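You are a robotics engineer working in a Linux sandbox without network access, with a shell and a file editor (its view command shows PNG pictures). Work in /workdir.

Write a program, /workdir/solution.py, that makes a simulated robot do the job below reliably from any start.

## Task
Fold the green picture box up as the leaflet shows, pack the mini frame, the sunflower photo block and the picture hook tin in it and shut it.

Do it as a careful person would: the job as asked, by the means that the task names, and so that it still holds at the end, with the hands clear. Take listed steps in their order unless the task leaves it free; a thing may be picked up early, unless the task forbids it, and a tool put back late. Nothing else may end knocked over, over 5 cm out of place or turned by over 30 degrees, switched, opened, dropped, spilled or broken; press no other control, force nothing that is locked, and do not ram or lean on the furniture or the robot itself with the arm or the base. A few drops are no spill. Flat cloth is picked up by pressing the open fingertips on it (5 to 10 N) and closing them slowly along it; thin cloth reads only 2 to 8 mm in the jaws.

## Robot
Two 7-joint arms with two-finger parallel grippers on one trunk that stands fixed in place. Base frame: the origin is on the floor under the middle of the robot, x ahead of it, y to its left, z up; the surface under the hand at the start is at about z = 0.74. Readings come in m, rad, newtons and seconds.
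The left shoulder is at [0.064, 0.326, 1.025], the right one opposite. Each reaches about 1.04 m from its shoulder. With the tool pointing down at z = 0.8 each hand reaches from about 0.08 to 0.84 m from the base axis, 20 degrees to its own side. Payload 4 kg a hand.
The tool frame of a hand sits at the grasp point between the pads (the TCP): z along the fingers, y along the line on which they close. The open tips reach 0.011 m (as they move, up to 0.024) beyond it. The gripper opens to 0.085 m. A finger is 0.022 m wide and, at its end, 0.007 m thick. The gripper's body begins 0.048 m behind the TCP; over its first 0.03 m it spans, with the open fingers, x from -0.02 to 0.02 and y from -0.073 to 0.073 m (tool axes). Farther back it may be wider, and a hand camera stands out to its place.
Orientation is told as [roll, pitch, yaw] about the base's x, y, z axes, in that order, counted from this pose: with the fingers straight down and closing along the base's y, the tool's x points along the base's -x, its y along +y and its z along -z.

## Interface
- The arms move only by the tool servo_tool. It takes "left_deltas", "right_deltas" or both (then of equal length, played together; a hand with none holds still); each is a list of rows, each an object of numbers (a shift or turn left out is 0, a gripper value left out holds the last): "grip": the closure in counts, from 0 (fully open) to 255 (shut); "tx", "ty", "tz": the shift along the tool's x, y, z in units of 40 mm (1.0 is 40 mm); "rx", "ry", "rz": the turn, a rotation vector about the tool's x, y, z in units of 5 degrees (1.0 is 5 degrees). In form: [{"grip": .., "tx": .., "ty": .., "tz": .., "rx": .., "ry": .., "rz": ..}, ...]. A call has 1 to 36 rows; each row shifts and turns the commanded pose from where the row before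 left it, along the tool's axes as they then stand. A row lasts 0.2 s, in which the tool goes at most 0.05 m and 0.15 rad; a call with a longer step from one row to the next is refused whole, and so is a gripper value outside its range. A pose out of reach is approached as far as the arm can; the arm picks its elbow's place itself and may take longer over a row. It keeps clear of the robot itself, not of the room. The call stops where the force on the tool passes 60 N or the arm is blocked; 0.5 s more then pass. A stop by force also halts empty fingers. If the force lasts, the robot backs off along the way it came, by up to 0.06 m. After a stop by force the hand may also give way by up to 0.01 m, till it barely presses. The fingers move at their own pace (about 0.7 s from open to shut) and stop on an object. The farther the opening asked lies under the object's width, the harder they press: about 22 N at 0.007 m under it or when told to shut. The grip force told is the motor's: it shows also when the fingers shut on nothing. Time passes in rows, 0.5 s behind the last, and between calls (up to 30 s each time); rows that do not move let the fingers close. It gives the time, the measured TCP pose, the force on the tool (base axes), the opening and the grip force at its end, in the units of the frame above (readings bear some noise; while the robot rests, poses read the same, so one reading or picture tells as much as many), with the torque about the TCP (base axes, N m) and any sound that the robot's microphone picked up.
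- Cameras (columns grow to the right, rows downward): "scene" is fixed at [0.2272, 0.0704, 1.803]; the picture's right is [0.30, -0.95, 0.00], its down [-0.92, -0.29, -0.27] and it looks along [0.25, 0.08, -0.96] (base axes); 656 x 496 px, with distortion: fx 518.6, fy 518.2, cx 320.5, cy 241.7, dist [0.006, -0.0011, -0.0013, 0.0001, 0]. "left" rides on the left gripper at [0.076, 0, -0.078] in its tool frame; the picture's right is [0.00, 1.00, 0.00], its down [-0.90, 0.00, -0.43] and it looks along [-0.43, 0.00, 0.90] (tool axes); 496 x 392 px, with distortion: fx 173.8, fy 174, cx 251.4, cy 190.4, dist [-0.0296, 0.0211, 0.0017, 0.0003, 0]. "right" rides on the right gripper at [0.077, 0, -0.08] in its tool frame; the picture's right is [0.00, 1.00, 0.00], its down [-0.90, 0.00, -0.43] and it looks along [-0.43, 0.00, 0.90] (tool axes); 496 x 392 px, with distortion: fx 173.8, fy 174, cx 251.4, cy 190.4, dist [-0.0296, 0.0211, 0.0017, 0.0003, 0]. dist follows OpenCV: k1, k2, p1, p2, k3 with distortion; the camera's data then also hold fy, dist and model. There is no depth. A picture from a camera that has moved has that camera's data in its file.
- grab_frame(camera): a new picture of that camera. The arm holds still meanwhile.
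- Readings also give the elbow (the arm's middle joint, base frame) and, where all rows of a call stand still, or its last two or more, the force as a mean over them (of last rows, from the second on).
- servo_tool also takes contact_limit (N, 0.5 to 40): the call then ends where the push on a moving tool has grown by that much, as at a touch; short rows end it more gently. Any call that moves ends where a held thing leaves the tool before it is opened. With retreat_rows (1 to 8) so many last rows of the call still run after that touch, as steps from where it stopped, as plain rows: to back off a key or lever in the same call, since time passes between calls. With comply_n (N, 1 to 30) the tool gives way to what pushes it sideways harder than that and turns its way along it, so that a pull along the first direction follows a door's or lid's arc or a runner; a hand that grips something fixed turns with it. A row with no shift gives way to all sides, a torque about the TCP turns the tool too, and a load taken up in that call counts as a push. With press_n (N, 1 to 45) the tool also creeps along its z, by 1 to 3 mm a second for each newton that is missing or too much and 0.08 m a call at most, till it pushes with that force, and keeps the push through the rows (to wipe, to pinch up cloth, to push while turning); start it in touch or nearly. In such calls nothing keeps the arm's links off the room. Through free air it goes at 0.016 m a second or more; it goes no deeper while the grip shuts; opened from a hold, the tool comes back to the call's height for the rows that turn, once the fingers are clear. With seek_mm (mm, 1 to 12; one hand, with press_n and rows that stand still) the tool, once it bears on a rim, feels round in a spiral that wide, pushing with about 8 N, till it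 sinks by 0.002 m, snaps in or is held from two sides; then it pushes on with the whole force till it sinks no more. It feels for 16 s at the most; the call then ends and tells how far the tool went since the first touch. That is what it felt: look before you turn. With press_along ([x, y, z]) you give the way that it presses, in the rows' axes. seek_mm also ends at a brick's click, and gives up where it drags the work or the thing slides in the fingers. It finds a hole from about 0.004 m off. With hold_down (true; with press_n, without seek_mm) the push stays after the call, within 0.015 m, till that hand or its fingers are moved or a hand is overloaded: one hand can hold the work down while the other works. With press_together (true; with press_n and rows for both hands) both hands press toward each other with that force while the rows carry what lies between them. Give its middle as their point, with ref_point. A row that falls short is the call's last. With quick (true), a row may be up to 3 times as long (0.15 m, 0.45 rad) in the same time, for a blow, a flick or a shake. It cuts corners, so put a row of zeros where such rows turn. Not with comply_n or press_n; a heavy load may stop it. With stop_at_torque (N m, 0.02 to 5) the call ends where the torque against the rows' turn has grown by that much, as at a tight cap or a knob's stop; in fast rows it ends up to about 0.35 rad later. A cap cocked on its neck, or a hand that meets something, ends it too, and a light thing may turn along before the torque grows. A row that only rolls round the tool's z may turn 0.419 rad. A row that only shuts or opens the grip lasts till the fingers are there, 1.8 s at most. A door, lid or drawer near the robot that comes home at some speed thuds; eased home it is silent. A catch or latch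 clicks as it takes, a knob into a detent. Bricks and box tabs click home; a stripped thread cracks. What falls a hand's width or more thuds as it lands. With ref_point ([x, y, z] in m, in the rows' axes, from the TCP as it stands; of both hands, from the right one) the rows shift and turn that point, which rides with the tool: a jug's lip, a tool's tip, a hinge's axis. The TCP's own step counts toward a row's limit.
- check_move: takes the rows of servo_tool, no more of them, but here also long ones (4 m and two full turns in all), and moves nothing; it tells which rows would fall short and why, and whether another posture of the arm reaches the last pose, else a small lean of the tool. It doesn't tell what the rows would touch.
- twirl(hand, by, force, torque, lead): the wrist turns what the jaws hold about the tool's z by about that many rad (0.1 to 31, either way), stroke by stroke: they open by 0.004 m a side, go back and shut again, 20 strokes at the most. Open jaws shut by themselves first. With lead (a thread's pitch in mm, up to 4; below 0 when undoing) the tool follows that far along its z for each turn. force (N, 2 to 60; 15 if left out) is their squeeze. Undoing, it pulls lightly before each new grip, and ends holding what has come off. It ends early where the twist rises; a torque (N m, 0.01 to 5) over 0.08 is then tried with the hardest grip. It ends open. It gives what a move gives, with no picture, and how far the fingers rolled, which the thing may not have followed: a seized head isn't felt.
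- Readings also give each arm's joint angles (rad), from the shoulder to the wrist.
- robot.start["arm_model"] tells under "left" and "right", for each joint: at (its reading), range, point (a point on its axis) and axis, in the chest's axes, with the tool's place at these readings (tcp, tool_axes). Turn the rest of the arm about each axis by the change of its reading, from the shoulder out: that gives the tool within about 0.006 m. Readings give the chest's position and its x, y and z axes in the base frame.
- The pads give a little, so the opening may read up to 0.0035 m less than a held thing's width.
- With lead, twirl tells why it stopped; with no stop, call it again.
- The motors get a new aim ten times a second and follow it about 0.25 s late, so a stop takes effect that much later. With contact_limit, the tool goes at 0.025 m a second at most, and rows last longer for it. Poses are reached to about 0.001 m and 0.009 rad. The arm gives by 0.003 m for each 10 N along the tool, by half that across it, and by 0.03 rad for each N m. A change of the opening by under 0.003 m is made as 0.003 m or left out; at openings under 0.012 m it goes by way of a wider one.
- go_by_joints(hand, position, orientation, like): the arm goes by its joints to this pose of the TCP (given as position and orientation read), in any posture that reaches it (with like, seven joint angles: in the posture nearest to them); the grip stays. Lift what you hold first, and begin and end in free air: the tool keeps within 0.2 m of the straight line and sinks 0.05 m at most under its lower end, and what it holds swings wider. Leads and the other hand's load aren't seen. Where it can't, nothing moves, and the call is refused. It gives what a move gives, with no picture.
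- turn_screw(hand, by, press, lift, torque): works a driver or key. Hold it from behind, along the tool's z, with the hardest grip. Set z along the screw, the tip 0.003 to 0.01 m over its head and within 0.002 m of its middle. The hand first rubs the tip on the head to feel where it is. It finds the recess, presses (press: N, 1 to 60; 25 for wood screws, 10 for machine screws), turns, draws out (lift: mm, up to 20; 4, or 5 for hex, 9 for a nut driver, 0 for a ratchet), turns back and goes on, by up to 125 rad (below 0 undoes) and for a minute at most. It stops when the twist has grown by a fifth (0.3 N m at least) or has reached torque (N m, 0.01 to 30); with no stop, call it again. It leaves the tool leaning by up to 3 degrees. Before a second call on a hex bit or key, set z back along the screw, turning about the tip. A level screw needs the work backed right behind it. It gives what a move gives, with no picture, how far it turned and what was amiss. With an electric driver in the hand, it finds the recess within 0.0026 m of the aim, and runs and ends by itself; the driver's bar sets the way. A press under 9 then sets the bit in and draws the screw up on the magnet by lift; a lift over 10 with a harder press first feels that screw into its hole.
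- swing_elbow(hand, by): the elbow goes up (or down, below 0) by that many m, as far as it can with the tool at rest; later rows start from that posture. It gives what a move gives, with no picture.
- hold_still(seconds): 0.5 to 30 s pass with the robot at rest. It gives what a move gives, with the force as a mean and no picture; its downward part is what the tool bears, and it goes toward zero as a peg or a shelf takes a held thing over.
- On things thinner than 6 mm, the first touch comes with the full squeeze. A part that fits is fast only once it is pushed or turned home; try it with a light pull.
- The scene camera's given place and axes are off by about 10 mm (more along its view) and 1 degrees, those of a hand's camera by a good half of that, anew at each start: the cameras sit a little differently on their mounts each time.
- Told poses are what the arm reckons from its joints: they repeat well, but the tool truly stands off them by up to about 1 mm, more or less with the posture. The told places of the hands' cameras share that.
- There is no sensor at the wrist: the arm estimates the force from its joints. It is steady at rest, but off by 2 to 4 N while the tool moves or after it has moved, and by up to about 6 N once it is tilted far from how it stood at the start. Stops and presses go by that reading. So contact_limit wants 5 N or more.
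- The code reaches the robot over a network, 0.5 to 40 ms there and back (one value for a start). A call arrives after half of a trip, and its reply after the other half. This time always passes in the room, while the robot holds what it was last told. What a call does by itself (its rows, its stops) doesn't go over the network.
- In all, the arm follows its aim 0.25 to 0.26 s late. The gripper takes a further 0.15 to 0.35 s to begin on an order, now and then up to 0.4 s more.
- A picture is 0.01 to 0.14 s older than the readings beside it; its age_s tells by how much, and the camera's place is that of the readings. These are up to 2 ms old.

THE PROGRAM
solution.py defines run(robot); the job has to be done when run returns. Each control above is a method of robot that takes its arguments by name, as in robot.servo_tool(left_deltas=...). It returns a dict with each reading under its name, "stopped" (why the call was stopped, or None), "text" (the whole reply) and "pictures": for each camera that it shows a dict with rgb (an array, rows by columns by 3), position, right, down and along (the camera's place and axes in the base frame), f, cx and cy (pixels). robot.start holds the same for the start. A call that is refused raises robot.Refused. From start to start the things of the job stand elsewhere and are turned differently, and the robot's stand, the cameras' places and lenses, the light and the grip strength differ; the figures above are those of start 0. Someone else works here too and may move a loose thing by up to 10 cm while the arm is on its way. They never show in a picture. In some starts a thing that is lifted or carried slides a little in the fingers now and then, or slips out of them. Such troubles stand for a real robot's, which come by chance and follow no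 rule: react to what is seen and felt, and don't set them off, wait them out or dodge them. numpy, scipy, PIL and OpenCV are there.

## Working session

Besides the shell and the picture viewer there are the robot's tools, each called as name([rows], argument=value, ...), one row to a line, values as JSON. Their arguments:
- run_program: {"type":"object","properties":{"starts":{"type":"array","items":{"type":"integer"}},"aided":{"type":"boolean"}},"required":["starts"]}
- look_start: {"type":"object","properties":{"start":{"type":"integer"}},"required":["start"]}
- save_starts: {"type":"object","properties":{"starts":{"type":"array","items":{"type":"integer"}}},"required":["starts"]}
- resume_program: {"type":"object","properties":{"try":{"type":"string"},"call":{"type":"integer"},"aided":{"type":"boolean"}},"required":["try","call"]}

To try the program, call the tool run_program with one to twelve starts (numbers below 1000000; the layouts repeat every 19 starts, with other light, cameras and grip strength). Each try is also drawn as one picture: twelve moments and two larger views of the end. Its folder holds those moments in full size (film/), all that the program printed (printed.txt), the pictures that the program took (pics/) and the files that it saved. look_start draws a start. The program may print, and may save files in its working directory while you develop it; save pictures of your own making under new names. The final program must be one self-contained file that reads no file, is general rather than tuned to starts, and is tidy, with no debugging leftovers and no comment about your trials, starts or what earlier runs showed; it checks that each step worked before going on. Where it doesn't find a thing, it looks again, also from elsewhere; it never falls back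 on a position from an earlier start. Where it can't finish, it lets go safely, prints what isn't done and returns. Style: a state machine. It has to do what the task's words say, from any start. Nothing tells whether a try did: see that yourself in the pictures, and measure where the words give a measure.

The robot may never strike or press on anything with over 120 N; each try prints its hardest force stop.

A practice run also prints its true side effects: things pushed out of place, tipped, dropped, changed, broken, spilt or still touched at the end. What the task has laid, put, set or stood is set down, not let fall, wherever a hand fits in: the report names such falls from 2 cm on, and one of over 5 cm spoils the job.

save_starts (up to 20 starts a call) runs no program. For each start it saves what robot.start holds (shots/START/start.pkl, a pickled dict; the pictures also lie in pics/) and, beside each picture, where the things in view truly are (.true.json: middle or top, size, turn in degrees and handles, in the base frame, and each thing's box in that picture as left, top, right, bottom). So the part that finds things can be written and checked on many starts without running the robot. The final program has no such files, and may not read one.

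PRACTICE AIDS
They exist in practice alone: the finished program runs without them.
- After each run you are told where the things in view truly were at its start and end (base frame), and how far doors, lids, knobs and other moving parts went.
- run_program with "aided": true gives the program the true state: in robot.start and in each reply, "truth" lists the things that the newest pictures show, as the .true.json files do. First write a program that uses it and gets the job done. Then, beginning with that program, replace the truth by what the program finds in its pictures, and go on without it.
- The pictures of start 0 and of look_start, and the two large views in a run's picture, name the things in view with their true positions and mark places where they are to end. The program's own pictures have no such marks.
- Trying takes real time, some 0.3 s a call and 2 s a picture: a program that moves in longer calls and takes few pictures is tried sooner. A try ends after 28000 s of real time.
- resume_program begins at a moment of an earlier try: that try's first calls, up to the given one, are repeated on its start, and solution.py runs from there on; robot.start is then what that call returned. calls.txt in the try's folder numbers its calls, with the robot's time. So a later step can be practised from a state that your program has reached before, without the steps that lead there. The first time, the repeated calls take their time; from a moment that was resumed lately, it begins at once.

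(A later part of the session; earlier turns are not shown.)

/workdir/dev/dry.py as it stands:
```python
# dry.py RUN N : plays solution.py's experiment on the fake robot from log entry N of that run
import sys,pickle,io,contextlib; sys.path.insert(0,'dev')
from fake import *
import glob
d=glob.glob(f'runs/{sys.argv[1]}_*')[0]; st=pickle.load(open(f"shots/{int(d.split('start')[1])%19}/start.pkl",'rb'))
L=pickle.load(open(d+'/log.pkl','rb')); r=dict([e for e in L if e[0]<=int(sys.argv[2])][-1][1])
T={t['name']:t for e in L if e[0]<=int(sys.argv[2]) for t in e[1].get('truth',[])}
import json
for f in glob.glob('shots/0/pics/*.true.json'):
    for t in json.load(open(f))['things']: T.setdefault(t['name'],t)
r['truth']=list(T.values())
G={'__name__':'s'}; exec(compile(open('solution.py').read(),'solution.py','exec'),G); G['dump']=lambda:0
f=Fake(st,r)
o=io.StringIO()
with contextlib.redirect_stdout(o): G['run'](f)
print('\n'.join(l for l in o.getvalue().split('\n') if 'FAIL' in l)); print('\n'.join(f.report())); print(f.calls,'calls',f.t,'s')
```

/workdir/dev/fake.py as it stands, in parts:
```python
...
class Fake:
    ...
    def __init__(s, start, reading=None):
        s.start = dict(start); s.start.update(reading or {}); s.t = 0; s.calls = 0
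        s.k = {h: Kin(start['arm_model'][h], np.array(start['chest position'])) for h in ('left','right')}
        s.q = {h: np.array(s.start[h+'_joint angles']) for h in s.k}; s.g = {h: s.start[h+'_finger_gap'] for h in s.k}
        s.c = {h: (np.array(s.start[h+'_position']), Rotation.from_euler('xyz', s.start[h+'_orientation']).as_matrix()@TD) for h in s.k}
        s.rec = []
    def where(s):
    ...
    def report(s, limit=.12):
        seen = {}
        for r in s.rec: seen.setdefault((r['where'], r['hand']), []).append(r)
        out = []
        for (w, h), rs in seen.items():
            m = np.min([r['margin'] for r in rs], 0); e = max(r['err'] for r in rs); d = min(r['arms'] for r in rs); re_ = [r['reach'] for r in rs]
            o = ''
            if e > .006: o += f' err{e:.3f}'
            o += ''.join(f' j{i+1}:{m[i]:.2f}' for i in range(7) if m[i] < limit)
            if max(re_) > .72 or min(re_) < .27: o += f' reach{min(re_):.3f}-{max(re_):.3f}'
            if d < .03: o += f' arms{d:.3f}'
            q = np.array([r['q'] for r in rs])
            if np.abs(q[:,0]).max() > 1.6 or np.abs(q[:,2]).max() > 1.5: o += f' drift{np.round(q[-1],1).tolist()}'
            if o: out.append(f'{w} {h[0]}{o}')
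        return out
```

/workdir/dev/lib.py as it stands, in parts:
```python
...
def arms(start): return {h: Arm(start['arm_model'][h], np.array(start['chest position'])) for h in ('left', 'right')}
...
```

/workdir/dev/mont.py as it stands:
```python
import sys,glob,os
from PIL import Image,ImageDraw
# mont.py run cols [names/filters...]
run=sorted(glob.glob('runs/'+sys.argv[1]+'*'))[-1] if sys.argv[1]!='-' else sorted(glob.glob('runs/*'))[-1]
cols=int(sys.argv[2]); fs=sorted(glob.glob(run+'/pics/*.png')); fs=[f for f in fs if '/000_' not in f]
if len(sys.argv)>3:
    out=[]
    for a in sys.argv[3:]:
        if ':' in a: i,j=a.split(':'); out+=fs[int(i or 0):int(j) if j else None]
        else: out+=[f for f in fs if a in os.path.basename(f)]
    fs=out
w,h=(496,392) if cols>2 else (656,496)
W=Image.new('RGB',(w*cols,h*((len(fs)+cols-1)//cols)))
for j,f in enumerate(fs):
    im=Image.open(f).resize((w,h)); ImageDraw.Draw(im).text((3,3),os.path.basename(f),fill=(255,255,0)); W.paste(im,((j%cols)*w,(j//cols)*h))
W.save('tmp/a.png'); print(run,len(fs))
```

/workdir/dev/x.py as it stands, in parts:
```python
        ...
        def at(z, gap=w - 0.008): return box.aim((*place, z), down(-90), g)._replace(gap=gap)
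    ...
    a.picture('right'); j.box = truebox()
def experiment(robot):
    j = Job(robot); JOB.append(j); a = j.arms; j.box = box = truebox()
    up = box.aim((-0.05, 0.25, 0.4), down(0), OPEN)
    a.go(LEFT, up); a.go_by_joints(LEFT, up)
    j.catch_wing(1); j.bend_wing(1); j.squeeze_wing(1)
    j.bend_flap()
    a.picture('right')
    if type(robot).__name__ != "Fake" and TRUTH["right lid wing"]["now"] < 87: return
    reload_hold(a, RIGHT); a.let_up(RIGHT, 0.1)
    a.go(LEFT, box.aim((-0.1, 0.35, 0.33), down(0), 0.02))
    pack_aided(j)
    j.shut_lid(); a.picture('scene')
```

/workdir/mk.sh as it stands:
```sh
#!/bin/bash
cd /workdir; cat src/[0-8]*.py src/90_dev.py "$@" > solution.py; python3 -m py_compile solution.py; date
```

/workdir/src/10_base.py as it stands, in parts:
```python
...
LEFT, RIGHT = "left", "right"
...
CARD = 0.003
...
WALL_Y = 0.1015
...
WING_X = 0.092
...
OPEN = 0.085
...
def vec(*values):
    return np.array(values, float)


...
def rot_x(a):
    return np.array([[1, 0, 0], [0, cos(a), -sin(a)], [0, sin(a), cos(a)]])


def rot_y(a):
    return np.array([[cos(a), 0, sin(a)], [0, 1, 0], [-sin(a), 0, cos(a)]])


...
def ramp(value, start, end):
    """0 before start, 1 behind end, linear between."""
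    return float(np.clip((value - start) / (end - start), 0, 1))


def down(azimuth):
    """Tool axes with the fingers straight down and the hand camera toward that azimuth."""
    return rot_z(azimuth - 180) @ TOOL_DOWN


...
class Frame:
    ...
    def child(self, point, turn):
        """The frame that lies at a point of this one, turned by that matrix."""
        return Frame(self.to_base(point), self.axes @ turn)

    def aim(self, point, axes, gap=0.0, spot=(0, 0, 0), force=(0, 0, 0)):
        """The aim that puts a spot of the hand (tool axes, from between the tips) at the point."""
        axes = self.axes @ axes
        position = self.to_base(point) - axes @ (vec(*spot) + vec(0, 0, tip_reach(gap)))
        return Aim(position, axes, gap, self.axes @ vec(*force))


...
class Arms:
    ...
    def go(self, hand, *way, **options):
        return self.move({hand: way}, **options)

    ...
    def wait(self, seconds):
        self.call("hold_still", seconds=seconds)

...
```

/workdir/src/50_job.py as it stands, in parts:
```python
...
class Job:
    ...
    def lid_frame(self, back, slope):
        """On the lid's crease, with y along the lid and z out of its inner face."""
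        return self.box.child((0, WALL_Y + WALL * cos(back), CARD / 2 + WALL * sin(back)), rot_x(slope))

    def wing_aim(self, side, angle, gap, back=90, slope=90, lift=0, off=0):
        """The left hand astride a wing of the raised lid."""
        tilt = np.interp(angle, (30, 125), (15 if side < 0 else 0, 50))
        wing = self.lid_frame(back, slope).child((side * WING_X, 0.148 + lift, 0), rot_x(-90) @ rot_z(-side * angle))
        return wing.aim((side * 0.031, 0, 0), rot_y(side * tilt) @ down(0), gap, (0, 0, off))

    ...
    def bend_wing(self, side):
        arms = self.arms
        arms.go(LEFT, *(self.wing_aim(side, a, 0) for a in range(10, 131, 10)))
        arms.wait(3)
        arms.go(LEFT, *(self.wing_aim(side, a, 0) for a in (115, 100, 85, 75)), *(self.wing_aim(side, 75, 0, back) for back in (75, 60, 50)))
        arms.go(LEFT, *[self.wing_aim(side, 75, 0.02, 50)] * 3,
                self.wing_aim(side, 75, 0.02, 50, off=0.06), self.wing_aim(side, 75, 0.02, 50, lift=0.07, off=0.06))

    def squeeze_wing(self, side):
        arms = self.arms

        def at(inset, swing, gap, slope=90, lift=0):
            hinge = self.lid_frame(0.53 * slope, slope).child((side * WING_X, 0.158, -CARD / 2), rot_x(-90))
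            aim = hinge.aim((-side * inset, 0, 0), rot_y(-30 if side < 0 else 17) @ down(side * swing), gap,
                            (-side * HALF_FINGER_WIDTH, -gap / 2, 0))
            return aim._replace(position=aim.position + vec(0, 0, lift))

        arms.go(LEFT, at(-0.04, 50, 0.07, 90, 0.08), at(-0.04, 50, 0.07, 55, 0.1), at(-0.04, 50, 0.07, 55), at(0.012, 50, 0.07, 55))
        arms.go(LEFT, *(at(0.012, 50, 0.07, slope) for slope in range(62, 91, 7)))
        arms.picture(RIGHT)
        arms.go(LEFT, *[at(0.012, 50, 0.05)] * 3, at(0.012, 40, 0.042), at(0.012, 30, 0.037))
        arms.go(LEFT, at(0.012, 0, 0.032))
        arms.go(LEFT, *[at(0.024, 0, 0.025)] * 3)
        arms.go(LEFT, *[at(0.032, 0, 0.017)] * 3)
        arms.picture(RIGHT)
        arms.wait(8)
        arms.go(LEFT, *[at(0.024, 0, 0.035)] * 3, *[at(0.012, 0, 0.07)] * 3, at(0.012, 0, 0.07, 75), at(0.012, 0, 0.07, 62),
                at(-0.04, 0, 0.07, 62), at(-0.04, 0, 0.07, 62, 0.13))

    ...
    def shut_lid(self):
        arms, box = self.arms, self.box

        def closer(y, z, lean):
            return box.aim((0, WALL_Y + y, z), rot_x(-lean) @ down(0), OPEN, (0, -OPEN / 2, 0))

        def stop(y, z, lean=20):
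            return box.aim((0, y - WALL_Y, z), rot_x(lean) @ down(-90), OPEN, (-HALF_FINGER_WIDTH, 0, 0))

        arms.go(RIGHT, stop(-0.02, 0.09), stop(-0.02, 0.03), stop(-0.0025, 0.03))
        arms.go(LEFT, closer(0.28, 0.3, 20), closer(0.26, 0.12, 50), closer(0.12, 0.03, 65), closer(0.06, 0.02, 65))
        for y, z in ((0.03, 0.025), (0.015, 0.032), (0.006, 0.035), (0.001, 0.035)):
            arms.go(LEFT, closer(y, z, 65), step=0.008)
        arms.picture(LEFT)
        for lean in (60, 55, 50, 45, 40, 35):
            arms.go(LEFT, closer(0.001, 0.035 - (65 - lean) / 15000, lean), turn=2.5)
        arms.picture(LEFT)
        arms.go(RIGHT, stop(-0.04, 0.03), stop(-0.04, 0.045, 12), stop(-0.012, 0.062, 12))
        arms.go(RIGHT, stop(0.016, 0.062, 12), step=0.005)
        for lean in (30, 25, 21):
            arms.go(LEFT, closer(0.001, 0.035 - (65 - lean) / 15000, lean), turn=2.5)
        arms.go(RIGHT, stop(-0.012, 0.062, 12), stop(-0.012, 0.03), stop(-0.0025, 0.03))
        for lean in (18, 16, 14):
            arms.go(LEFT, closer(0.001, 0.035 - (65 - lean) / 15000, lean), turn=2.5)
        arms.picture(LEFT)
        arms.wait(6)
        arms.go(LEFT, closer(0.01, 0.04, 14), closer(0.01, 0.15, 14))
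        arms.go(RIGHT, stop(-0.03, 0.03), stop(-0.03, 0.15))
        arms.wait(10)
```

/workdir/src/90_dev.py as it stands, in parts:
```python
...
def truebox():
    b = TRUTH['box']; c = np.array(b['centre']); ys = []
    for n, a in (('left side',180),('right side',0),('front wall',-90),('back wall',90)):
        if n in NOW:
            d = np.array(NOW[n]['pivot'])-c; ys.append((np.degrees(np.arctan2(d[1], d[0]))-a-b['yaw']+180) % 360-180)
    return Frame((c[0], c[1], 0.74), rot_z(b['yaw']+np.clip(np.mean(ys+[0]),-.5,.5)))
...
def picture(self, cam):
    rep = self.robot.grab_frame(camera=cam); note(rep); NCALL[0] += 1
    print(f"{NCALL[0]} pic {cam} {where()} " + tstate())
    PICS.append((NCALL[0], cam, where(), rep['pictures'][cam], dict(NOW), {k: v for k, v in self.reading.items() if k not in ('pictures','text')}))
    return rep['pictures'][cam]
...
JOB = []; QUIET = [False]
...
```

```bash
cd /workdir && python3 - <<'E'
s=open('src/50_job.py').read()
s=s.replace('''self.wing_aim(side, 75, 0.02, 50, off=0.06), self.wing_aim(side, 75, 0.02, 50, lift=0.07, off=0.06))''','''self.wing_aim(side, 75, 0.02, 50, off=0.04))''')
s=s.replace('''            hinge = self.lid_frame(0.53 * slope, slope).child((side * WING_X, 0.158, -CARD / 2), rot_x(-90))
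''','''            hinge = self.lid_frame(0.53 * slope, slope).child((side * WING_X, 0.158, -CARD / 2), rot_x(-max(slope, 80) - 10 * ramp(slope, 55, 80) + 10 * ramp(slope, 80, 90)))
''')
s=s.replace('''        arms.go(LEFT, at(-0.04, 50, 0.07, 90, 0.08), at(-0.04, 50, 0.07, 55, 0.1), at(-0.04, 50, 0.07, 55), at(0.012, 50, 0.07, 55))
        arms.go(LEFT, *(at(0.012, 50, 0.07, slope) for slope in range(62, 91, 7)))
''','''        def beside(y, z):
            return self.box.aim((side * 0.15, y, z), rot_y(-10) @ down(0), 0.06)

        arms.go(LEFT, beside(0.07, 0.19), beside(0.22, 0.15), at(-0.02, 50, 0.06, 55, -5), at(0.012, 50, 0.06, 55, 5))
        arms.go(LEFT, *(at(0.012, 50, 0.06, slope, 8) for slope in range(62, 91, 7)))
''')
s=s.replace("def at(inset, swing, gap, slope=90, lift=0):","def at(inset, swing, gap, slope=90, tilt=15):").replace("-30 if side < 0 else 17","side * tilt")
s=s.replace("return aim._replace(position=aim.position + vec(0, 0, lift))\n\n        def beside","return aim\n\n        def beside")
s=s.replace("at(0.012, 0, 0.07, 75), at(0.012, 0, 0.07, 62),\n                at(-0.04, 0, 0.07, 62), at(-0.04, 0, 0.07, 62, 0.13))","at(0.012, 0, 0.07, 75, 10), at(0.012, 0, 0.07, 62, 8),\n                at(-0.03, 0, 0.07, 62, -5), self.box.aim((side * 0.12, 0.22, 0.27), rot_y(-25) @ down(0), 0.06), self.box.aim((0, 0.23, 0.29), rot_y(-10) @ down(0), 0.06))")
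open('src/50_job.py','w').write(s)
E
./mk.sh dev/x.py && python3 dev/dry.py 041 22
```

```text
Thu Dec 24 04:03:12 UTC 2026

 l drift[-0.2, 0.3, 0.3, 1.3, -0.1, 1.5, 0.5]
bend_wing:469 l arms0.013
bend_wing:471 l arms0.015
squeeze_wing:490 l j6:0.09 reach0.719-0.724
bend_flap:515 l arms0.026
 r reach0.414-0.733
121 calls 246.59999999999997 s
```

resume_program(try="041_start0", call=132, aided=true)

```text
start 0: the program ran to its end; ended at 490 s after 52 calls; force stops 0; side effects: none; picture: runs/043_start0/film.png
truly, at the start (base frame, m): green picture box middle [0.552, 0.218, 0.741], turned -10.0 degrees; mini frame middle [0.479, -0.131, 0.748], turned -62.0 degrees; green picture box inside top [0.553, 0.22, 0.743], turned -10.0 degrees; sunflower photo block middle [0.664, -0.159, 0.748], turned -14.0 degrees; picture hook tin middle [0.409, -0.04, 0.748], turned -66.0 degrees; green picture box left side middle [0.431, 0.24, 0.741], turned to 0.0 degrees (shut 90.0, open 0.0); green picture box left back ear middle [0.454, 0.366, 0.741], turned to 0.0 degrees (shut 90.0, open 0.0); green picture box back wall middle [0.575, 0.344, 0.741], turned to -0.0 degrees (shut 90.0, open 0.0); green picture box left front ear middle [0.408, 0.115, 0.741], turned to -0.0 degrees (shut 90.0, open 0.0); green picture box front wall middle [0.529, 0.092, 0.741], turned to -0.0 degrees (shut 90.0, open 0.0); green picture box wall top middle [0.524, 0.062, 0.741], turned to -0.0 degrees (shut 90.0, open 0.0); green picture box right side middle [0.673, 0.196, 0.741], turned to 0.0 degrees (shut 90.0, open 0.0); green picture box left lid wing middle [0.487, 0.489, 0.741], turned to 0.0 degrees (shut 90.0, open 0.0); green picture box inner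 wall middle [0.518, 0.033, 0.741], turned to 0.0 degrees (shut 90.0, open 0.0); green picture box right back ear middle [0.696, 0.321, 0.741], turned to 0.0 degrees (shut 90.0, open 0.0); green picture box lid middle [0.598, 0.465, 0.741], turned to 0.0 degrees (shut 90.0, open 0.0)
truly, at the end (base frame, m): green picture box middle [0.537, 0.133, 0.741], turned -5.0 degrees; mini frame middle [0.5, 0.178, 0.751], turned 176.0 degrees; green picture box inside top [0.538, 0.135, 0.743], turned -5.0 degrees; sunflower photo block middle [0.575, 0.169, 0.751], turned -5.0 degrees; picture hook tin middle [0.534, 0.107, 0.751], turned 176.0 degrees; green picture box front wall middle [0.529, 0.032, 0.768], turned to 89.6 degrees (shut 90.0, open 0.0); green picture box inner wall middle [0.53, 0.039, 0.77], turned to 99.4 degrees (shut 90.0, open 0.0); green picture box wall top middle [0.529, 0.035, 0.795], turned to 79.7 degrees (shut 90.0, open 0.0); green picture box left front ear middle [0.462, 0.041, 0.769], turned to 89.6 degrees (shut 90.0, open 0.0); green picture box lid flap middle [0.555, 0.343, 0.967], turned to 55.2 degrees (shut 90.0, open 0.0); green picture box left side middle [0.441, 0.142, 0.768], turned to 88.7 degrees (shut 90.0, open 0.0); green picture box right side middle [0.634, 0.125, 0.768], turned to 88.7 degrees (shut 90.0, open 0.0); green picture box lid middle [0.553, 0.317, 0.86], turned to 32.8 degrees (shut 90.0, open 0.0); green picture box right lid wing middle [0.643, 0.291, 0.871], turned to 89.7 degrees (shut 90.0, open 0.0); green picture box left lid wing middle [0.46, 0.307, 0.871], turned to 91.0 degrees (shut 90.0, open 0.0); green picture box left back ear middle [0.477, 0.231, 0.769], turned to 100.9 degrees (shut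 90.0, open 0.0)
truly, parts that move: green picture box left side turns from 90 (shut) to 0 (open) degrees: 0 at the start, 0 to 88.7 on the way, 88.7 at the end; green picture box left back ear turns from 90 (shut) to 0 (open) degrees: 0 at the start, 0 to 101 on the way, 100.9 at the end; green picture box back wall turns from 90 (shut) to 0 (open) degrees: -0 at the start, -0 to 78.5 on the way, 33.8 at the end; green picture box left front ear turns from 90 (shut) to 0 (open) degrees: -0 at the start, -0 to 89.6 on the way, 89.6 at the end; green picture box front wall turns from 90 (shut) to 0 (open) degrees: -0 at the start, -0 to 89.6 on the way, 89.6 at the end; green picture box wall top turns from 90 (shut) to 0 (open) degrees: -0 at the start, -0 to 79.7 on the way, 79.7 at the end; green picture box right side turns from 90 (shut) to 0 (open) degrees: 0 at the start, 0 to 88.7 on the way, 88.7 at the end; green picture box left lid wing turns from 90 (shut) to 0 (open) degrees: 0 at the start, 0 to 91.1 on the way, 91 at the end
1 362s experiment:631 box=0.540,0.130,0.741,-5,0 Ls=89 Rs=89 LF=90 LB=101 RB=87 fw=90 wt=80 iw=99 bw=32 lid=35 |l -49.4,251.3,400.4 F2,-2,0 g85.0
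2 369s go_by_joints:302  |l -49.0,250.9,400.2 F2,2,-2 g85.0
3 373s catch_wing:501 bw=44 |l 120.8,98.4,199.3 F1,0,-1 g85.0
4 376s pinch_wing:465  |l 122.8,139.6,185.8 F2,-1,-0 g2.7
5 377s catch_wing:505 RB=89 bw=78 |l 122.7,104.3,200.5 F0,-4,4 g3.5
6 383s bend_wing:469 box=0.539,0.130,0.741,-5,0 bw=71 lid=25 Rw=129 |l 75.3,79.8,203.3 F-6,-1,1 g4.3
7 386s wait:297 
8 390s bend_wing:471 bw=44 lid=49 Rw=75 |l 100.2,103.1,190.8 F3,-1,1 g3.1
9 392s bend_wing:472 RB=87 bw=35 Rw=73 |l 105.6,91.2,225.6 F1,-2,-2 g19.9
10 398s squeeze_wing:487 lid=34 |l 112.1,229.8,156.1 F0,-2,0 g60.1
11 399s squeeze_wing:488 bw=46 lid=44 |l 111.2,129.0,193.3 F-0,-2,0 g60.1
12 pic right squeeze_wing:489 
13 401s squeeze_wing:490 bw=48 lid=42 Rw=78 |l 100.1,129.0,192.7 F0,-1,-1 g36.7
14 403s squeeze_wing:491 bw=52 lid=38 Rw=110 |l 93.4,124.5,193.5 F-4,-0,-0 g31.6
15 404s squeeze_wing:492 bw=50 Rw=130 |l 82.7,126.9,193.8 F-6,-0,2 g26.9
16 405s squeeze_wing:493 bw=49 lid=41 Rw=151 fl=2 |l 73.2,130.7,193.2 F-4,0,0 g18.7
17 pic right squeeze_wing:494 
18 414s wait:297 box=0.538,0.130,0.741,-5,0 
19 418s squeeze_wing:496 bw=35 lid=34 |l 4.1,231.6,288.4 F3,-0,-3 g60.8
20 421s bend_flap:514 fl=20 |l 4.1,218.5,227.9 F-0,1,-2 g3.1
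21 424s bend_flap:515 lid=33 Lw=91 Rw=90 fl=98 |l 4.6,238.4,193.4 F1,2,-2 g3.1
22 429s wait:297 
23 432s bend_flap:517 bw=34 lid=34 fl=55 |l 2.9,180.6,261.2 F0,1,1 g19.9
24 433s bend_flap:518  |l 3.4,181.2,301.4 F2,-1,0 g19.9
25 pic right experiment:634 
26 435s let_up:292 box=0.540,0.133,0.741,-5,0  |r 3.2,-5.3,11.5 F-1,-0,-0 g85.0
27 436s let_up:294  |r 3.3,-5.6,112.0 F-2,1,1 g85.0
28 438s experiment:637  |l -96.0,350.2,327.2 F0,0,0 g19.9
30 pic right pack_aided:614 
37 pic right pack_aided:614 
44 pic right pack_aided:614 
50 pic right pack_aided:627 
51 488s shut_lid:529  |r 0.0,-114.2,27.0 F-1,0,0 g85.0
52 490s shut_lid:530  |l 8.9,321.5,227.2 F2,1,-0 g85.0
   >> the left forearm leant on something, up to 47 N  
   >> hardest press of base, trunk or arm so far: 37 N  
   >> stops so far: 1  
   >> stopped in row 8 (left hand): the arm was blocked; the commanded pose is now the measured one [-0.511, 0.853, 0.082, 0.986, -0.579, 1.738, 0.742] 
FAILED stopped in row 8 (left hand): the arm was blocked; the commanded pose is now the measured one
```

```bash
cd /workdir && python3 - <<'E'
s=open('src/50_job.py').read()
s=s.replace('''        def closer(y, z, lean):
            return box.aim((0, WALL_Y + y, z), rot_x(-lean) @ down(0), OPEN, (0, -OPEN / 2, 0))
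''','''        def closer(y, z, lean, gap=OPEN):
            return box.aim((0, WALL_Y + y, z), rot_x(-lean) @ down(0), gap, (0, -gap / 2, 0))
''')
s=s.replace('''        arms.go(LEFT, closer(0.28, 0.3, 20), closer(0.26, 0.12, 50), closer(0.12, 0.03, 65), closer(0.06, 0.02, 65))
        for y, z in ((0.03, 0.025), (0.015, 0.032), (0.006, 0.035), (0.001, 0.035)):
            arms.go(LEFT, closer(y, z, 65), step=0.008)
''','''        arms.go(LEFT, *(closer(*pose, 0.02) for pose in ((0.16, 0.29, 0), (0.17, 0.17, 15), (0.075, 0.15, 30), (0.05, 0.02, 48))))
        for pose in ((0.025, 0.025, 55), (0.012, 0.032, 62), (0.001, 0.036, 65)):
            arms.go(LEFT, closer(*pose, 0.02), step=0.008)
        arms.go(LEFT, *(closer(0.001, 0.036, 65, gap) for gap in np.linspace(0.02, OPEN, 14)))
''')
open('src/50_job.py','w').write(s)
s=open('dev/x.py').read()
s=s[:s.index('def experiment')]+'''def experiment(robot):
    j = Job(robot); JOB.append(j); a = j.arms; j.box = box = truebox()
    j.shut_lid(); a.picture('scene'); a.picture('left')
'''
open('dev/x.py','w').write(s)
s=open('dev/fake.py').read()
s=s.replace("            q = np.array([r['q'] for r in rs])\n","            q = np.array([r['q'] for r in rs]); y = max((r['balls'][:,1]+r['balls'][:,3]).max() for r in rs); z = min((r['balls'][:21,2]-r['balls'][:21,3]).min() for r in rs)\n            if y > s.wall-.04: o += f' wall{s.wall-y:.3f}'\n            if z < .77: o += f' low{z:.3f}'\n")
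s=s.replace("s.rec = []","s.rec = []; s.wall = .70")
open('dev/fake.py','w').write(s)
E
./mk.sh dev/x.py && python3 dev/dry.py 043 50
```

```text
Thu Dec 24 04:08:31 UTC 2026


30 calls 49.0 s
```

resume_program(try="043_start0", call=182, aided=true)

```text
start 0: the program ran to its end; ended at 533 s after 30 calls; force stops 0; side effects: picture box lid is still touched; gift block was dropped, not set down; picture: runs/044_start0/film.png
truly, at the start (base frame, m): green picture box middle [0.552, 0.218, 0.741], turned -10.0 degrees; mini frame middle [0.479, -0.131, 0.748], turned -62.0 degrees; green picture box inside top [0.553, 0.22, 0.743], turned -10.0 degrees; sunflower photo block middle [0.664, -0.159, 0.748], turned -14.0 degrees; picture hook tin middle [0.409, -0.04, 0.748], turned -66.0 degrees; green picture box left side middle [0.431, 0.24, 0.741], turned to 0.0 degrees (shut 90.0, open 0.0); green picture box left back ear middle [0.454, 0.366, 0.741], turned to 0.0 degrees (shut 90.0, open 0.0); green picture box back wall middle [0.575, 0.344, 0.741], turned to -0.0 degrees (shut 90.0, open 0.0); green picture box left front ear middle [0.408, 0.115, 0.741], turned to -0.0 degrees (shut 90.0, open 0.0); green picture box front wall middle [0.529, 0.092, 0.741], turned to -0.0 degrees (shut 90.0, open 0.0); green picture box wall top middle [0.524, 0.062, 0.741], turned to -0.0 degrees (shut 90.0, open 0.0); green picture box right side middle [0.673, 0.196, 0.741], turned to 0.0 degrees (shut 90.0, open 0.0); green picture box left lid wing middle [0.487, 0.489, 0.741], turned to 0.0 degrees (shut 90.0, open 0.0); green picture box inner wall middle [0.518, 0.033, 0.741], turned to 0.0 degrees (shut 90.0, open 0.0); green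 picture box right back ear middle [0.696, 0.321, 0.741], turned to 0.0 degrees (shut 90.0, open 0.0); green picture box lid middle [0.598, 0.465, 0.741], turned to 0.0 degrees (shut 90.0, open 0.0)
truly, at the end (base frame, m): green picture box middle [0.533, 0.071, 0.741], turned -5.0 degrees; mini frame middle [0.497, 0.104, 0.751], turned 175.0 degrees; green picture box inside top [0.533, 0.073, 0.743], turned -5.0 degrees; sunflower photo block middle [0.663, -0.163, 0.748], turned -20.0 degrees; picture hook tin middle [0.397, -0.093, 0.748], turned -65.0 degrees; green picture box lid middle [0.542, 0.165, 0.879], turned to 49.1 degrees (shut 90.0, open 0.0); green picture box wall top middle [0.525, -0.027, 0.795], turned to 85.9 degrees (shut 90.0, open 0.0); green picture box lid flap middle [0.537, 0.111, 0.975], turned to 55.3 degrees (shut 90.0, open 0.0); green picture box left lid wing middle [0.448, 0.152, 0.875], turned to 90.3 degrees (shut 90.0, open 0.0); green picture box right lid wing middle [0.632, 0.136, 0.875], turned to 89.6 degrees (shut 90.0, open 0.0); green picture box inner wall middle [0.525, -0.023, 0.769], turned to 93.3 degrees (shut 90.0, open 0.0); green picture box front wall middle [0.524, -0.03, 0.768], turned to 89.5 degrees (shut 90.0, open 0.0); green picture box back wall middle [0.543, 0.185, 0.765], turned to 60.9 degrees (shut 90.0, open 0.0); green picture box left back ear middle [0.475, 0.175, 0.769], turned to 89.1 degrees (shut 90.0, open 0.0); green picture box right back ear middle [0.61, 0.164, 0.769], turned to 87.4 degrees (shut 90.0, open 0.0); green picture box left side middle [0.437, 0.08, 0.768], turned to 89.0 degrees (shut 90.0, open 0.0)
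truly, parts that move: green picture box left side turns from 90 (shut) to 0 (open) degrees: 0 at the start, 0 to 89 on the way, 89 at the end; green picture box left back ear turns from 90 (shut) to 0 (open) degrees: 0 at the start, 0 to 114 on the way, 89.1 at the end; green picture box back wall turns from 90 (shut) to 0 (open) degrees: -0 at the start, -0 to 91.3 on the way, 60.9 at the end; green picture box left front ear turns from 90 (shut) to 0 (open) degrees: -0 at the start, -0 to 90.8 on the way, 90.8 at the end; green picture box front wall turns from 90 (shut) to 0 (open) degrees: -0 at the start, -0 to 90.5 on the way, 89.5 at the end; green picture box wall top turns from 90 (shut) to 0 (open) degrees: -0 at the start, -0 to 85.9 on the way, 85.9 at the end; green picture box right side turns from 90 (shut) to 0 (open) degrees: 0 at the start, 0 to 89 on the way, 89 at the end; green picture box left lid wing turns from 90 (shut) to 0 (open) degrees: 0 at the start, 0 to 91.1 on the way, 90.3 at the end
1 485s shut_lid:529 box=0.537,0.135,0.741,-5,0 Ls=89 Rs=89 LF=90 LB=101 RB=87 fw=90 wt=80 iw=99 bw=34 Lw=91 fl=55 |r 0.3,-115.2,26.4 F-2,-0,1 g84.6
2 490s shut_lid:530 box=0.537,0.133,0.741,-5,0 bw=52 lid=42 Rw=90 |l -0.0,145.2,27.6 F1,-0,-1 g19.9
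3 491s shut_lid:532 box=0.537,0.133,0.742,-5,0 RB=89 bw=77 |l -0.8,121.9,33.5 F0,-3,0 g19.5
4 492s shut_lid:532 box=0.537,0.134,0.745,-5,2 RB=90 bw=89 |l -0.4,108.2,41.7 F3,-3,0 g19.5
5 493s shut_lid:532 box=0.537,0.132,0.744,-4,1 bw=90 |l 0.0,102.0,45.8 F2,-5,-0 g21.1
6 496s shut_lid:533 box=0.538,0.132,0.774,-5,19 LF=91 RB=94 fw=90 |l -1.0,90.3,77.2 F-0,-10,-3 g84.2
7 pic left shut_lid:534 
8 497s shut_lid:536 box=0.538,0.131,0.770,-5,16 LB=103 RB=102 |l -0.2,89.2,74.4 F1,-11,-4 g82.7
9 498s shut_lid:536 box=0.538,0.129,0.767,-5,15 LB=110 RB=109 lid=47 |l 0.0,90.6,71.2 F1,-14,-7 g81.9
10 499s shut_lid:536 box=0.539,0.128,0.765,-5,13 LB=112 RB=112 lid=49 fl=54 |l -0.5,89.3,69.3 F-0,-17,-6 g80.7
11 500s shut_lid:536 box=0.539,0.128,0.762,-5,12 LB=113 RB=113 lid=50 fl=53 |l -0.1,87.8,65.9 F1,-18,-7 g79.6
12 501s shut_lid:536 box=0.539,0.127,0.760,-5,11 lid=51 fl=48 |l -0.3,87.4,63.1 F0,-19,-6 g78.8
13 502s shut_lid:536 box=0.538,0.131,0.741,-5,0 LB=103 RB=102 fw=90 lid=56 fl=44 |l -1.0,72.8,63.2 F4,-7,-11 g83.9
14 pic left shut_lid:537 
15 504s shut_lid:538 box=0.536,0.113,0.741,-5,0 LB=101 RB=89 bw=87 lid=61 fl=51 |r -0.4,-104.8,59.8 F-2,3,1 g84.6
16 506s shut_lid:539 box=0.537,0.114,0.745,-5,2 LB=89 bw=83 fl=75 |r -0.4,-81.3,61.3 F-1,10,-3 g84.6
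17 507s shut_lid:541 lid=62 |l -0.7,87.3,68.4 F8,-8,-25 g84.6
18 508s shut_lid:541 box=0.537,0.114,0.744,-5,2  |l -0.2,84.7,69.9 F10,-10,-33 g83.9
19 509s shut_lid:541 box=0.538,0.114,0.744,-5,1  |l -0.5,83.1,71.4 F10,-9,-41 g83.1
20 510s shut_lid:542 box=0.535,0.099,0.741,-5,0 wt=86 iw=93 bw=84 lid=66 fl=89 |r 0.1,-76.6,38.8 F4,2,-15 g86.6
21 511s shut_lid:544  |l 1.5,95.4,62.3 F3,-4,-25 g84.6
22 512s shut_lid:544  |l 1.9,94.8,62.9 F6,-5,-31 g84.2
23 512s shut_lid:544 lid=66 fl=86 |l 2.0,94.4,63.2 F6,-4,-35 g84.2
24 pic left shut_lid:545 
25 519s wait:297 box=0.536,0.099,0.741,-5,0 
26 520s shut_lid:547  |l -3.4,103.5,161.9 F2,0,-1 g85.0
27 522s shut_lid:548 box=0.533,0.071,0.741,-5,0 RB=87 bw=61 lid=49 fl=55 |r -1.3,-79.2,146.4 F-3,-0,-1 g84.6
28 532s wait:297 
29 pic scene experiment:631 
30 pic left experiment:631
```

```bash
cd /workdir && python3 - <<'E'
s=open('src/50_job.py').read()
i=s.index("        arms.go(LEFT, *(closer(*pose, 0.02) for pose")
s=s[:i]+'''        arms.go(LEFT, *(closer(*pose, 0.02) for pose in ((0.16, 0.29, 0), (0.17, 0.17, 15), (0.085, 0.15, 30), (0.065, 0.02, 48))))
        arms.go(LEFT, *[closer(0.065, 0.015, 48)] * 4)
        for pose in ((0.03, 0.02, 60), (0.015, 0.03, 68), (0.006, 0.036, 68), (0.0, 0.036, 66)):
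            arms.go(LEFT, closer(*pose), step=0.008)
        for lean in (60, 50, 42, 35):
            arms.go(LEFT, closer(0.0, 0.035 - (65 - lean) / 15000, lean), turn=2.5)
        arms.picture(LEFT)
        arms.go(RIGHT, stop(-0.04, 0.03), stop(-0.04, 0.045, 8), stop(-0.015, 0.062, 8))
        arms.go(RIGHT, stop(0.016, 0.062, 8), step=0.005)
        for lean in (30, 25, 21):
            arms.go(LEFT, closer(0.0, 0.035 - (65 - lean) / 15000, lean), turn=2.5)
        arms.go(RIGHT, stop(-0.012, 0.062, 8), stop(-0.012, 0.03), stop(-0.0025, 0.03))
        for lean in (18, 16, 14):
            arms.go(LEFT, closer(0.0, 0.035 - (65 - lean) / 15000, lean), turn=2.5)
        arms.picture(LEFT)
        arms.wait(6)
        arms.go(LEFT, closer(0.01, 0.04, 14), closer(0.01, 0.15, 14))
        arms.go(RIGHT, stop(-0.05, 0.03), stop(-0.05, 0.15))
        arms.wait(10)
'''
open('src/50_job.py','w').write(s)
E
./mk.sh dev/x.py && python3 dev/dry.py 043 50
```

```text
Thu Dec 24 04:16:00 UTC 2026


28 calls 46.800000000000004 s
```

resume_program(try="043_start0", call=182, aided=true)

```text
start 0: the program ran to its end; ended at 533 s after 28 calls; force stops 0; side effects: gift block was dropped, not set down; picture: runs/045_start0/film.png
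truly, at the start (base frame, m): green picture box middle [0.552, 0.218, 0.741], turned -10.0 degrees; mini frame middle [0.479, -0.131, 0.748], turned -62.0 degrees; green picture box inside top [0.553, 0.22, 0.743], turned -10.0 degrees; sunflower photo block middle [0.664, -0.159, 0.748], turned -14.0 degrees; picture hook tin middle [0.409, -0.04, 0.748], turned -66.0 degrees; green picture box left side middle [0.431, 0.24, 0.741], turned to 0.0 degrees (shut 90.0, open 0.0); green picture box left back ear middle [0.454, 0.366, 0.741], turned to 0.0 degrees (shut 90.0, open 0.0); green picture box back wall middle [0.575, 0.344, 0.741], turned to -0.0 degrees (shut 90.0, open 0.0); green picture box left front ear middle [0.408, 0.115, 0.741], turned to -0.0 degrees (shut 90.0, open 0.0); green picture box front wall middle [0.529, 0.092, 0.741], turned to -0.0 degrees (shut 90.0, open 0.0); green picture box wall top middle [0.524, 0.062, 0.741], turned to -0.0 degrees (shut 90.0, open 0.0); green picture box right side middle [0.673, 0.196, 0.741], turned to 0.0 degrees (shut 90.0, open 0.0); green picture box left lid wing middle [0.487, 0.489, 0.741], turned to 0.0 degrees (shut 90.0, open 0.0); green picture box inner wall middle [0.518, 0.033, 0.741], turned to 0.0 degrees (shut 90.0, open 0.0); green picture box right back ear middle [0.696, 0.321, 0.741], turned to 0.0 degrees (shut 90.0, open 0.0); green picture box lid middle [0.598, 0.465, 0.741], turned to 0.0 degrees (shut 90.0, open 0.0)
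truly, at the end (base frame, m): green picture box middle [0.536, 0.134, 0.741], turned -4.0 degrees; sunflower photo block middle [0.663, -0.163, 0.748], turned -20.0 degrees; picture hook tin middle [0.397, -0.093, 0.748], turned -65.0 degrees; green picture box wall top middle [0.529, 0.036, 0.795], turned to 80.0 degrees (shut 90.0, open 0.0); green picture box lid middle [0.537, 0.141, 0.795], turned to 91.9 degrees (shut 90.0, open 0.0); green picture box front wall middle [0.528, 0.033, 0.768], turned to 89.6 degrees (shut 90.0, open 0.0); green picture box lid flap middle [0.529, 0.044, 0.773], turned to 87.9 degrees (shut 90.0, open 0.0); green picture box inner wall middle [0.529, 0.04, 0.77], turned to 99.1 degrees (shut 90.0, open 0.0); green picture box back wall middle [0.544, 0.236, 0.768], turned to 88.0 degrees (shut 90.0, open 0.0); green picture box right front ear middle [0.596, 0.031, 0.768], turned to 89.6 degrees (shut 90.0, open 0.0); green picture box right lid wing middle [0.628, 0.13, 0.774], turned to 89.6 degrees (shut 90.0, open 0.0); green picture box left lid wing middle [0.445, 0.144, 0.774], turned to 90.8 degrees (shut 90.0, open 0.0); green picture box right side middle [0.633, 0.126, 0.768], turned to 89.2 degrees (shut 90.0, open 0.0); green picture box left side middle [0.44, 0.142, 0.768], turned to 89.2 degrees (shut 90.0, open 0.0); green picture box leaflet middle [0.857, 0.22, 0.873], turned -99.0 degrees; mantel clock middle [0.7, -0.345, 0.809], turned -90.0 degrees
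truly, parts that move: green picture box left side turns from 90 (shut) to 0 (open) degrees: 0 at the start, 0 to 89.2 on the way, 89.2 at the end; green picture box left back ear turns from 90 (shut) to 0 (open) degrees: 0 at the start, 0 to 100.9 on the way, 89.6 at the end; green picture box back wall turns from 90 (shut) to 0 (open) degrees: -0 at the start, -0 to 90.5 on the way, 88 at the end; green picture box left front ear turns from 90 (shut) to 0 (open) degrees: -0 at the start, -0 to 89.6 on the way, 89.6 at the end; green picture box front wall turns from 90 (shut) to 0 (open) degrees: -0 at the start, -0 to 89.6 on the way, 89.6 at the end; green picture box wall top turns from 90 (shut) to 0 (open) degrees: -0 at the start, -0 to 80 on the way, 80 at the end; green picture box right side turns from 90 (shut) to 0 (open) degrees: 0 at the start, 0 to 89.2 on the way, 89.2 at the end; green picture box left lid wing turns from 90 (shut) to 0 (open) degrees: 0 at the start, 0 to 91 on the way, 90.8 at the end
1 486s shut_lid:529 box=0.538,0.135,0.741,-5,0 Ls=89 Rs=89 LF=90 RF=90 LB=101 RB=87 fw=90 wt=80 iw=99 bw=34 fl=55 |r -0.2,-116.2,27.1 F-2,0,-0 g84.6
2 490s shut_lid:530 box=0.537,0.133,0.741,-5,0 bw=37 lid=36 Lw=91 Rw=90 |l -1.0,159.9,28.1 F1,1,-2 g19.9
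3 492s shut_lid:531 RB=88 bw=70 lid=47 |l -0.9,137.3,47.9 F3,-2,-2 g85.0
4 494s shut_lid:533 bw=70 lid=56 |l -0.5,110.1,57.9 F1,-1,-1 g85.0
5 495s shut_lid:533 bw=68 |l -0.6,100.6,70.0 F3,0,-2 g85.0
6 496s shut_lid:533 box=0.537,0.132,0.743,-5,1 bw=76 lid=47 |l -0.9,93.3,75.8 F3,-4,0 g85.0
7 496s shut_lid:533 box=0.537,0.132,0.742,-5,0 RB=89 bw=86 lid=46 |l -0.8,86.5,75.0 F3,-3,0 g85.0
8 498s shut_lid:535 bw=87 |l -0.6,81.9,71.8 F1,-4,-0 g85.0
9 499s shut_lid:535 box=0.537,0.133,0.742,-5,0 bw=90 lid=50 |l -0.8,73.9,67.1 F1,-1,0 g85.0
10 500s shut_lid:535 box=0.537,0.133,0.741,-5,0 lid=56 |l -0.5,70.3,66.1 F2,-5,-7 g86.2
11 501s shut_lid:535 box=0.538,0.133,0.741,-5,0 LB=94 bw=85 lid=66 fl=31 |l -0.9,70.8,65.3 F4,-11,-14 g86.6
12 pic left shut_lid:536 
13 503s shut_lid:537 box=0.537,0.130,0.741,-5,0 bw=88 lid=69 fl=43 |r 0.5,-124.8,60.9 F-1,3,-0 g84.6
14 505s shut_lid:538 box=0.538,0.130,0.741,-5,0 LB=89 bw=85 fl=89 |r -0.5,-95.0,60.2 F-1,3,3 g84.2
15 506s shut_lid:540 bw=87 lid=71 fl=97 |l -0.0,69.0,60.1 F1,-4,-12 g86.6
16 507s shut_lid:540 bw=88 lid=77 fl=108 |l -0.5,66.9,54.4 F2,-4,-9 g87.0
17 508s shut_lid:540 bw=87 lid=82 |l -0.1,66.2,52.3 F2,-4,-7 g86.2
18 509s shut_lid:541 box=0.536,0.131,0.741,-4,0 lid=85 fl=92 |r 1.2,-114.2,27.9 F-2,4,-1 g85.0
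19 510s shut_lid:543 box=0.536,0.132,0.741,-5,0 LB=91 RB=91 bw=89 lid=87 |l 0.6,62.4,46.7 F1,-3,-3 g86.6
20 511s shut_lid:543 box=0.537,0.132,0.741,-5,0 LB=92 RB=92 bw=90 lid=88 |l -0.7,61.7,45.2 F0,-3,-2 g86.6
21 511s shut_lid:543 lid=89 |l -0.0,61.4,43.7 F1,-4,-4 g86.6
22 pic left shut_lid:544 
23 518s wait:297 
24 520s shut_lid:546 box=0.536,0.134,0.741,-4,0 bw=88 lid=92 fl=88 |l 0.2,69.2,161.0 F2,-1,0 g85.0
25 522s shut_lid:547 LB=90 RB=90 |r 0.7,-162.0,146.0 F-2,0,-0 g84.6
26 532s wait:297 
27 pic scene experiment:630 
28 pic left experiment:630
```

```bash
cd /workdir && python3 dev/mont.py - 2 -4:
```

```text
runs/045_start0 4
```

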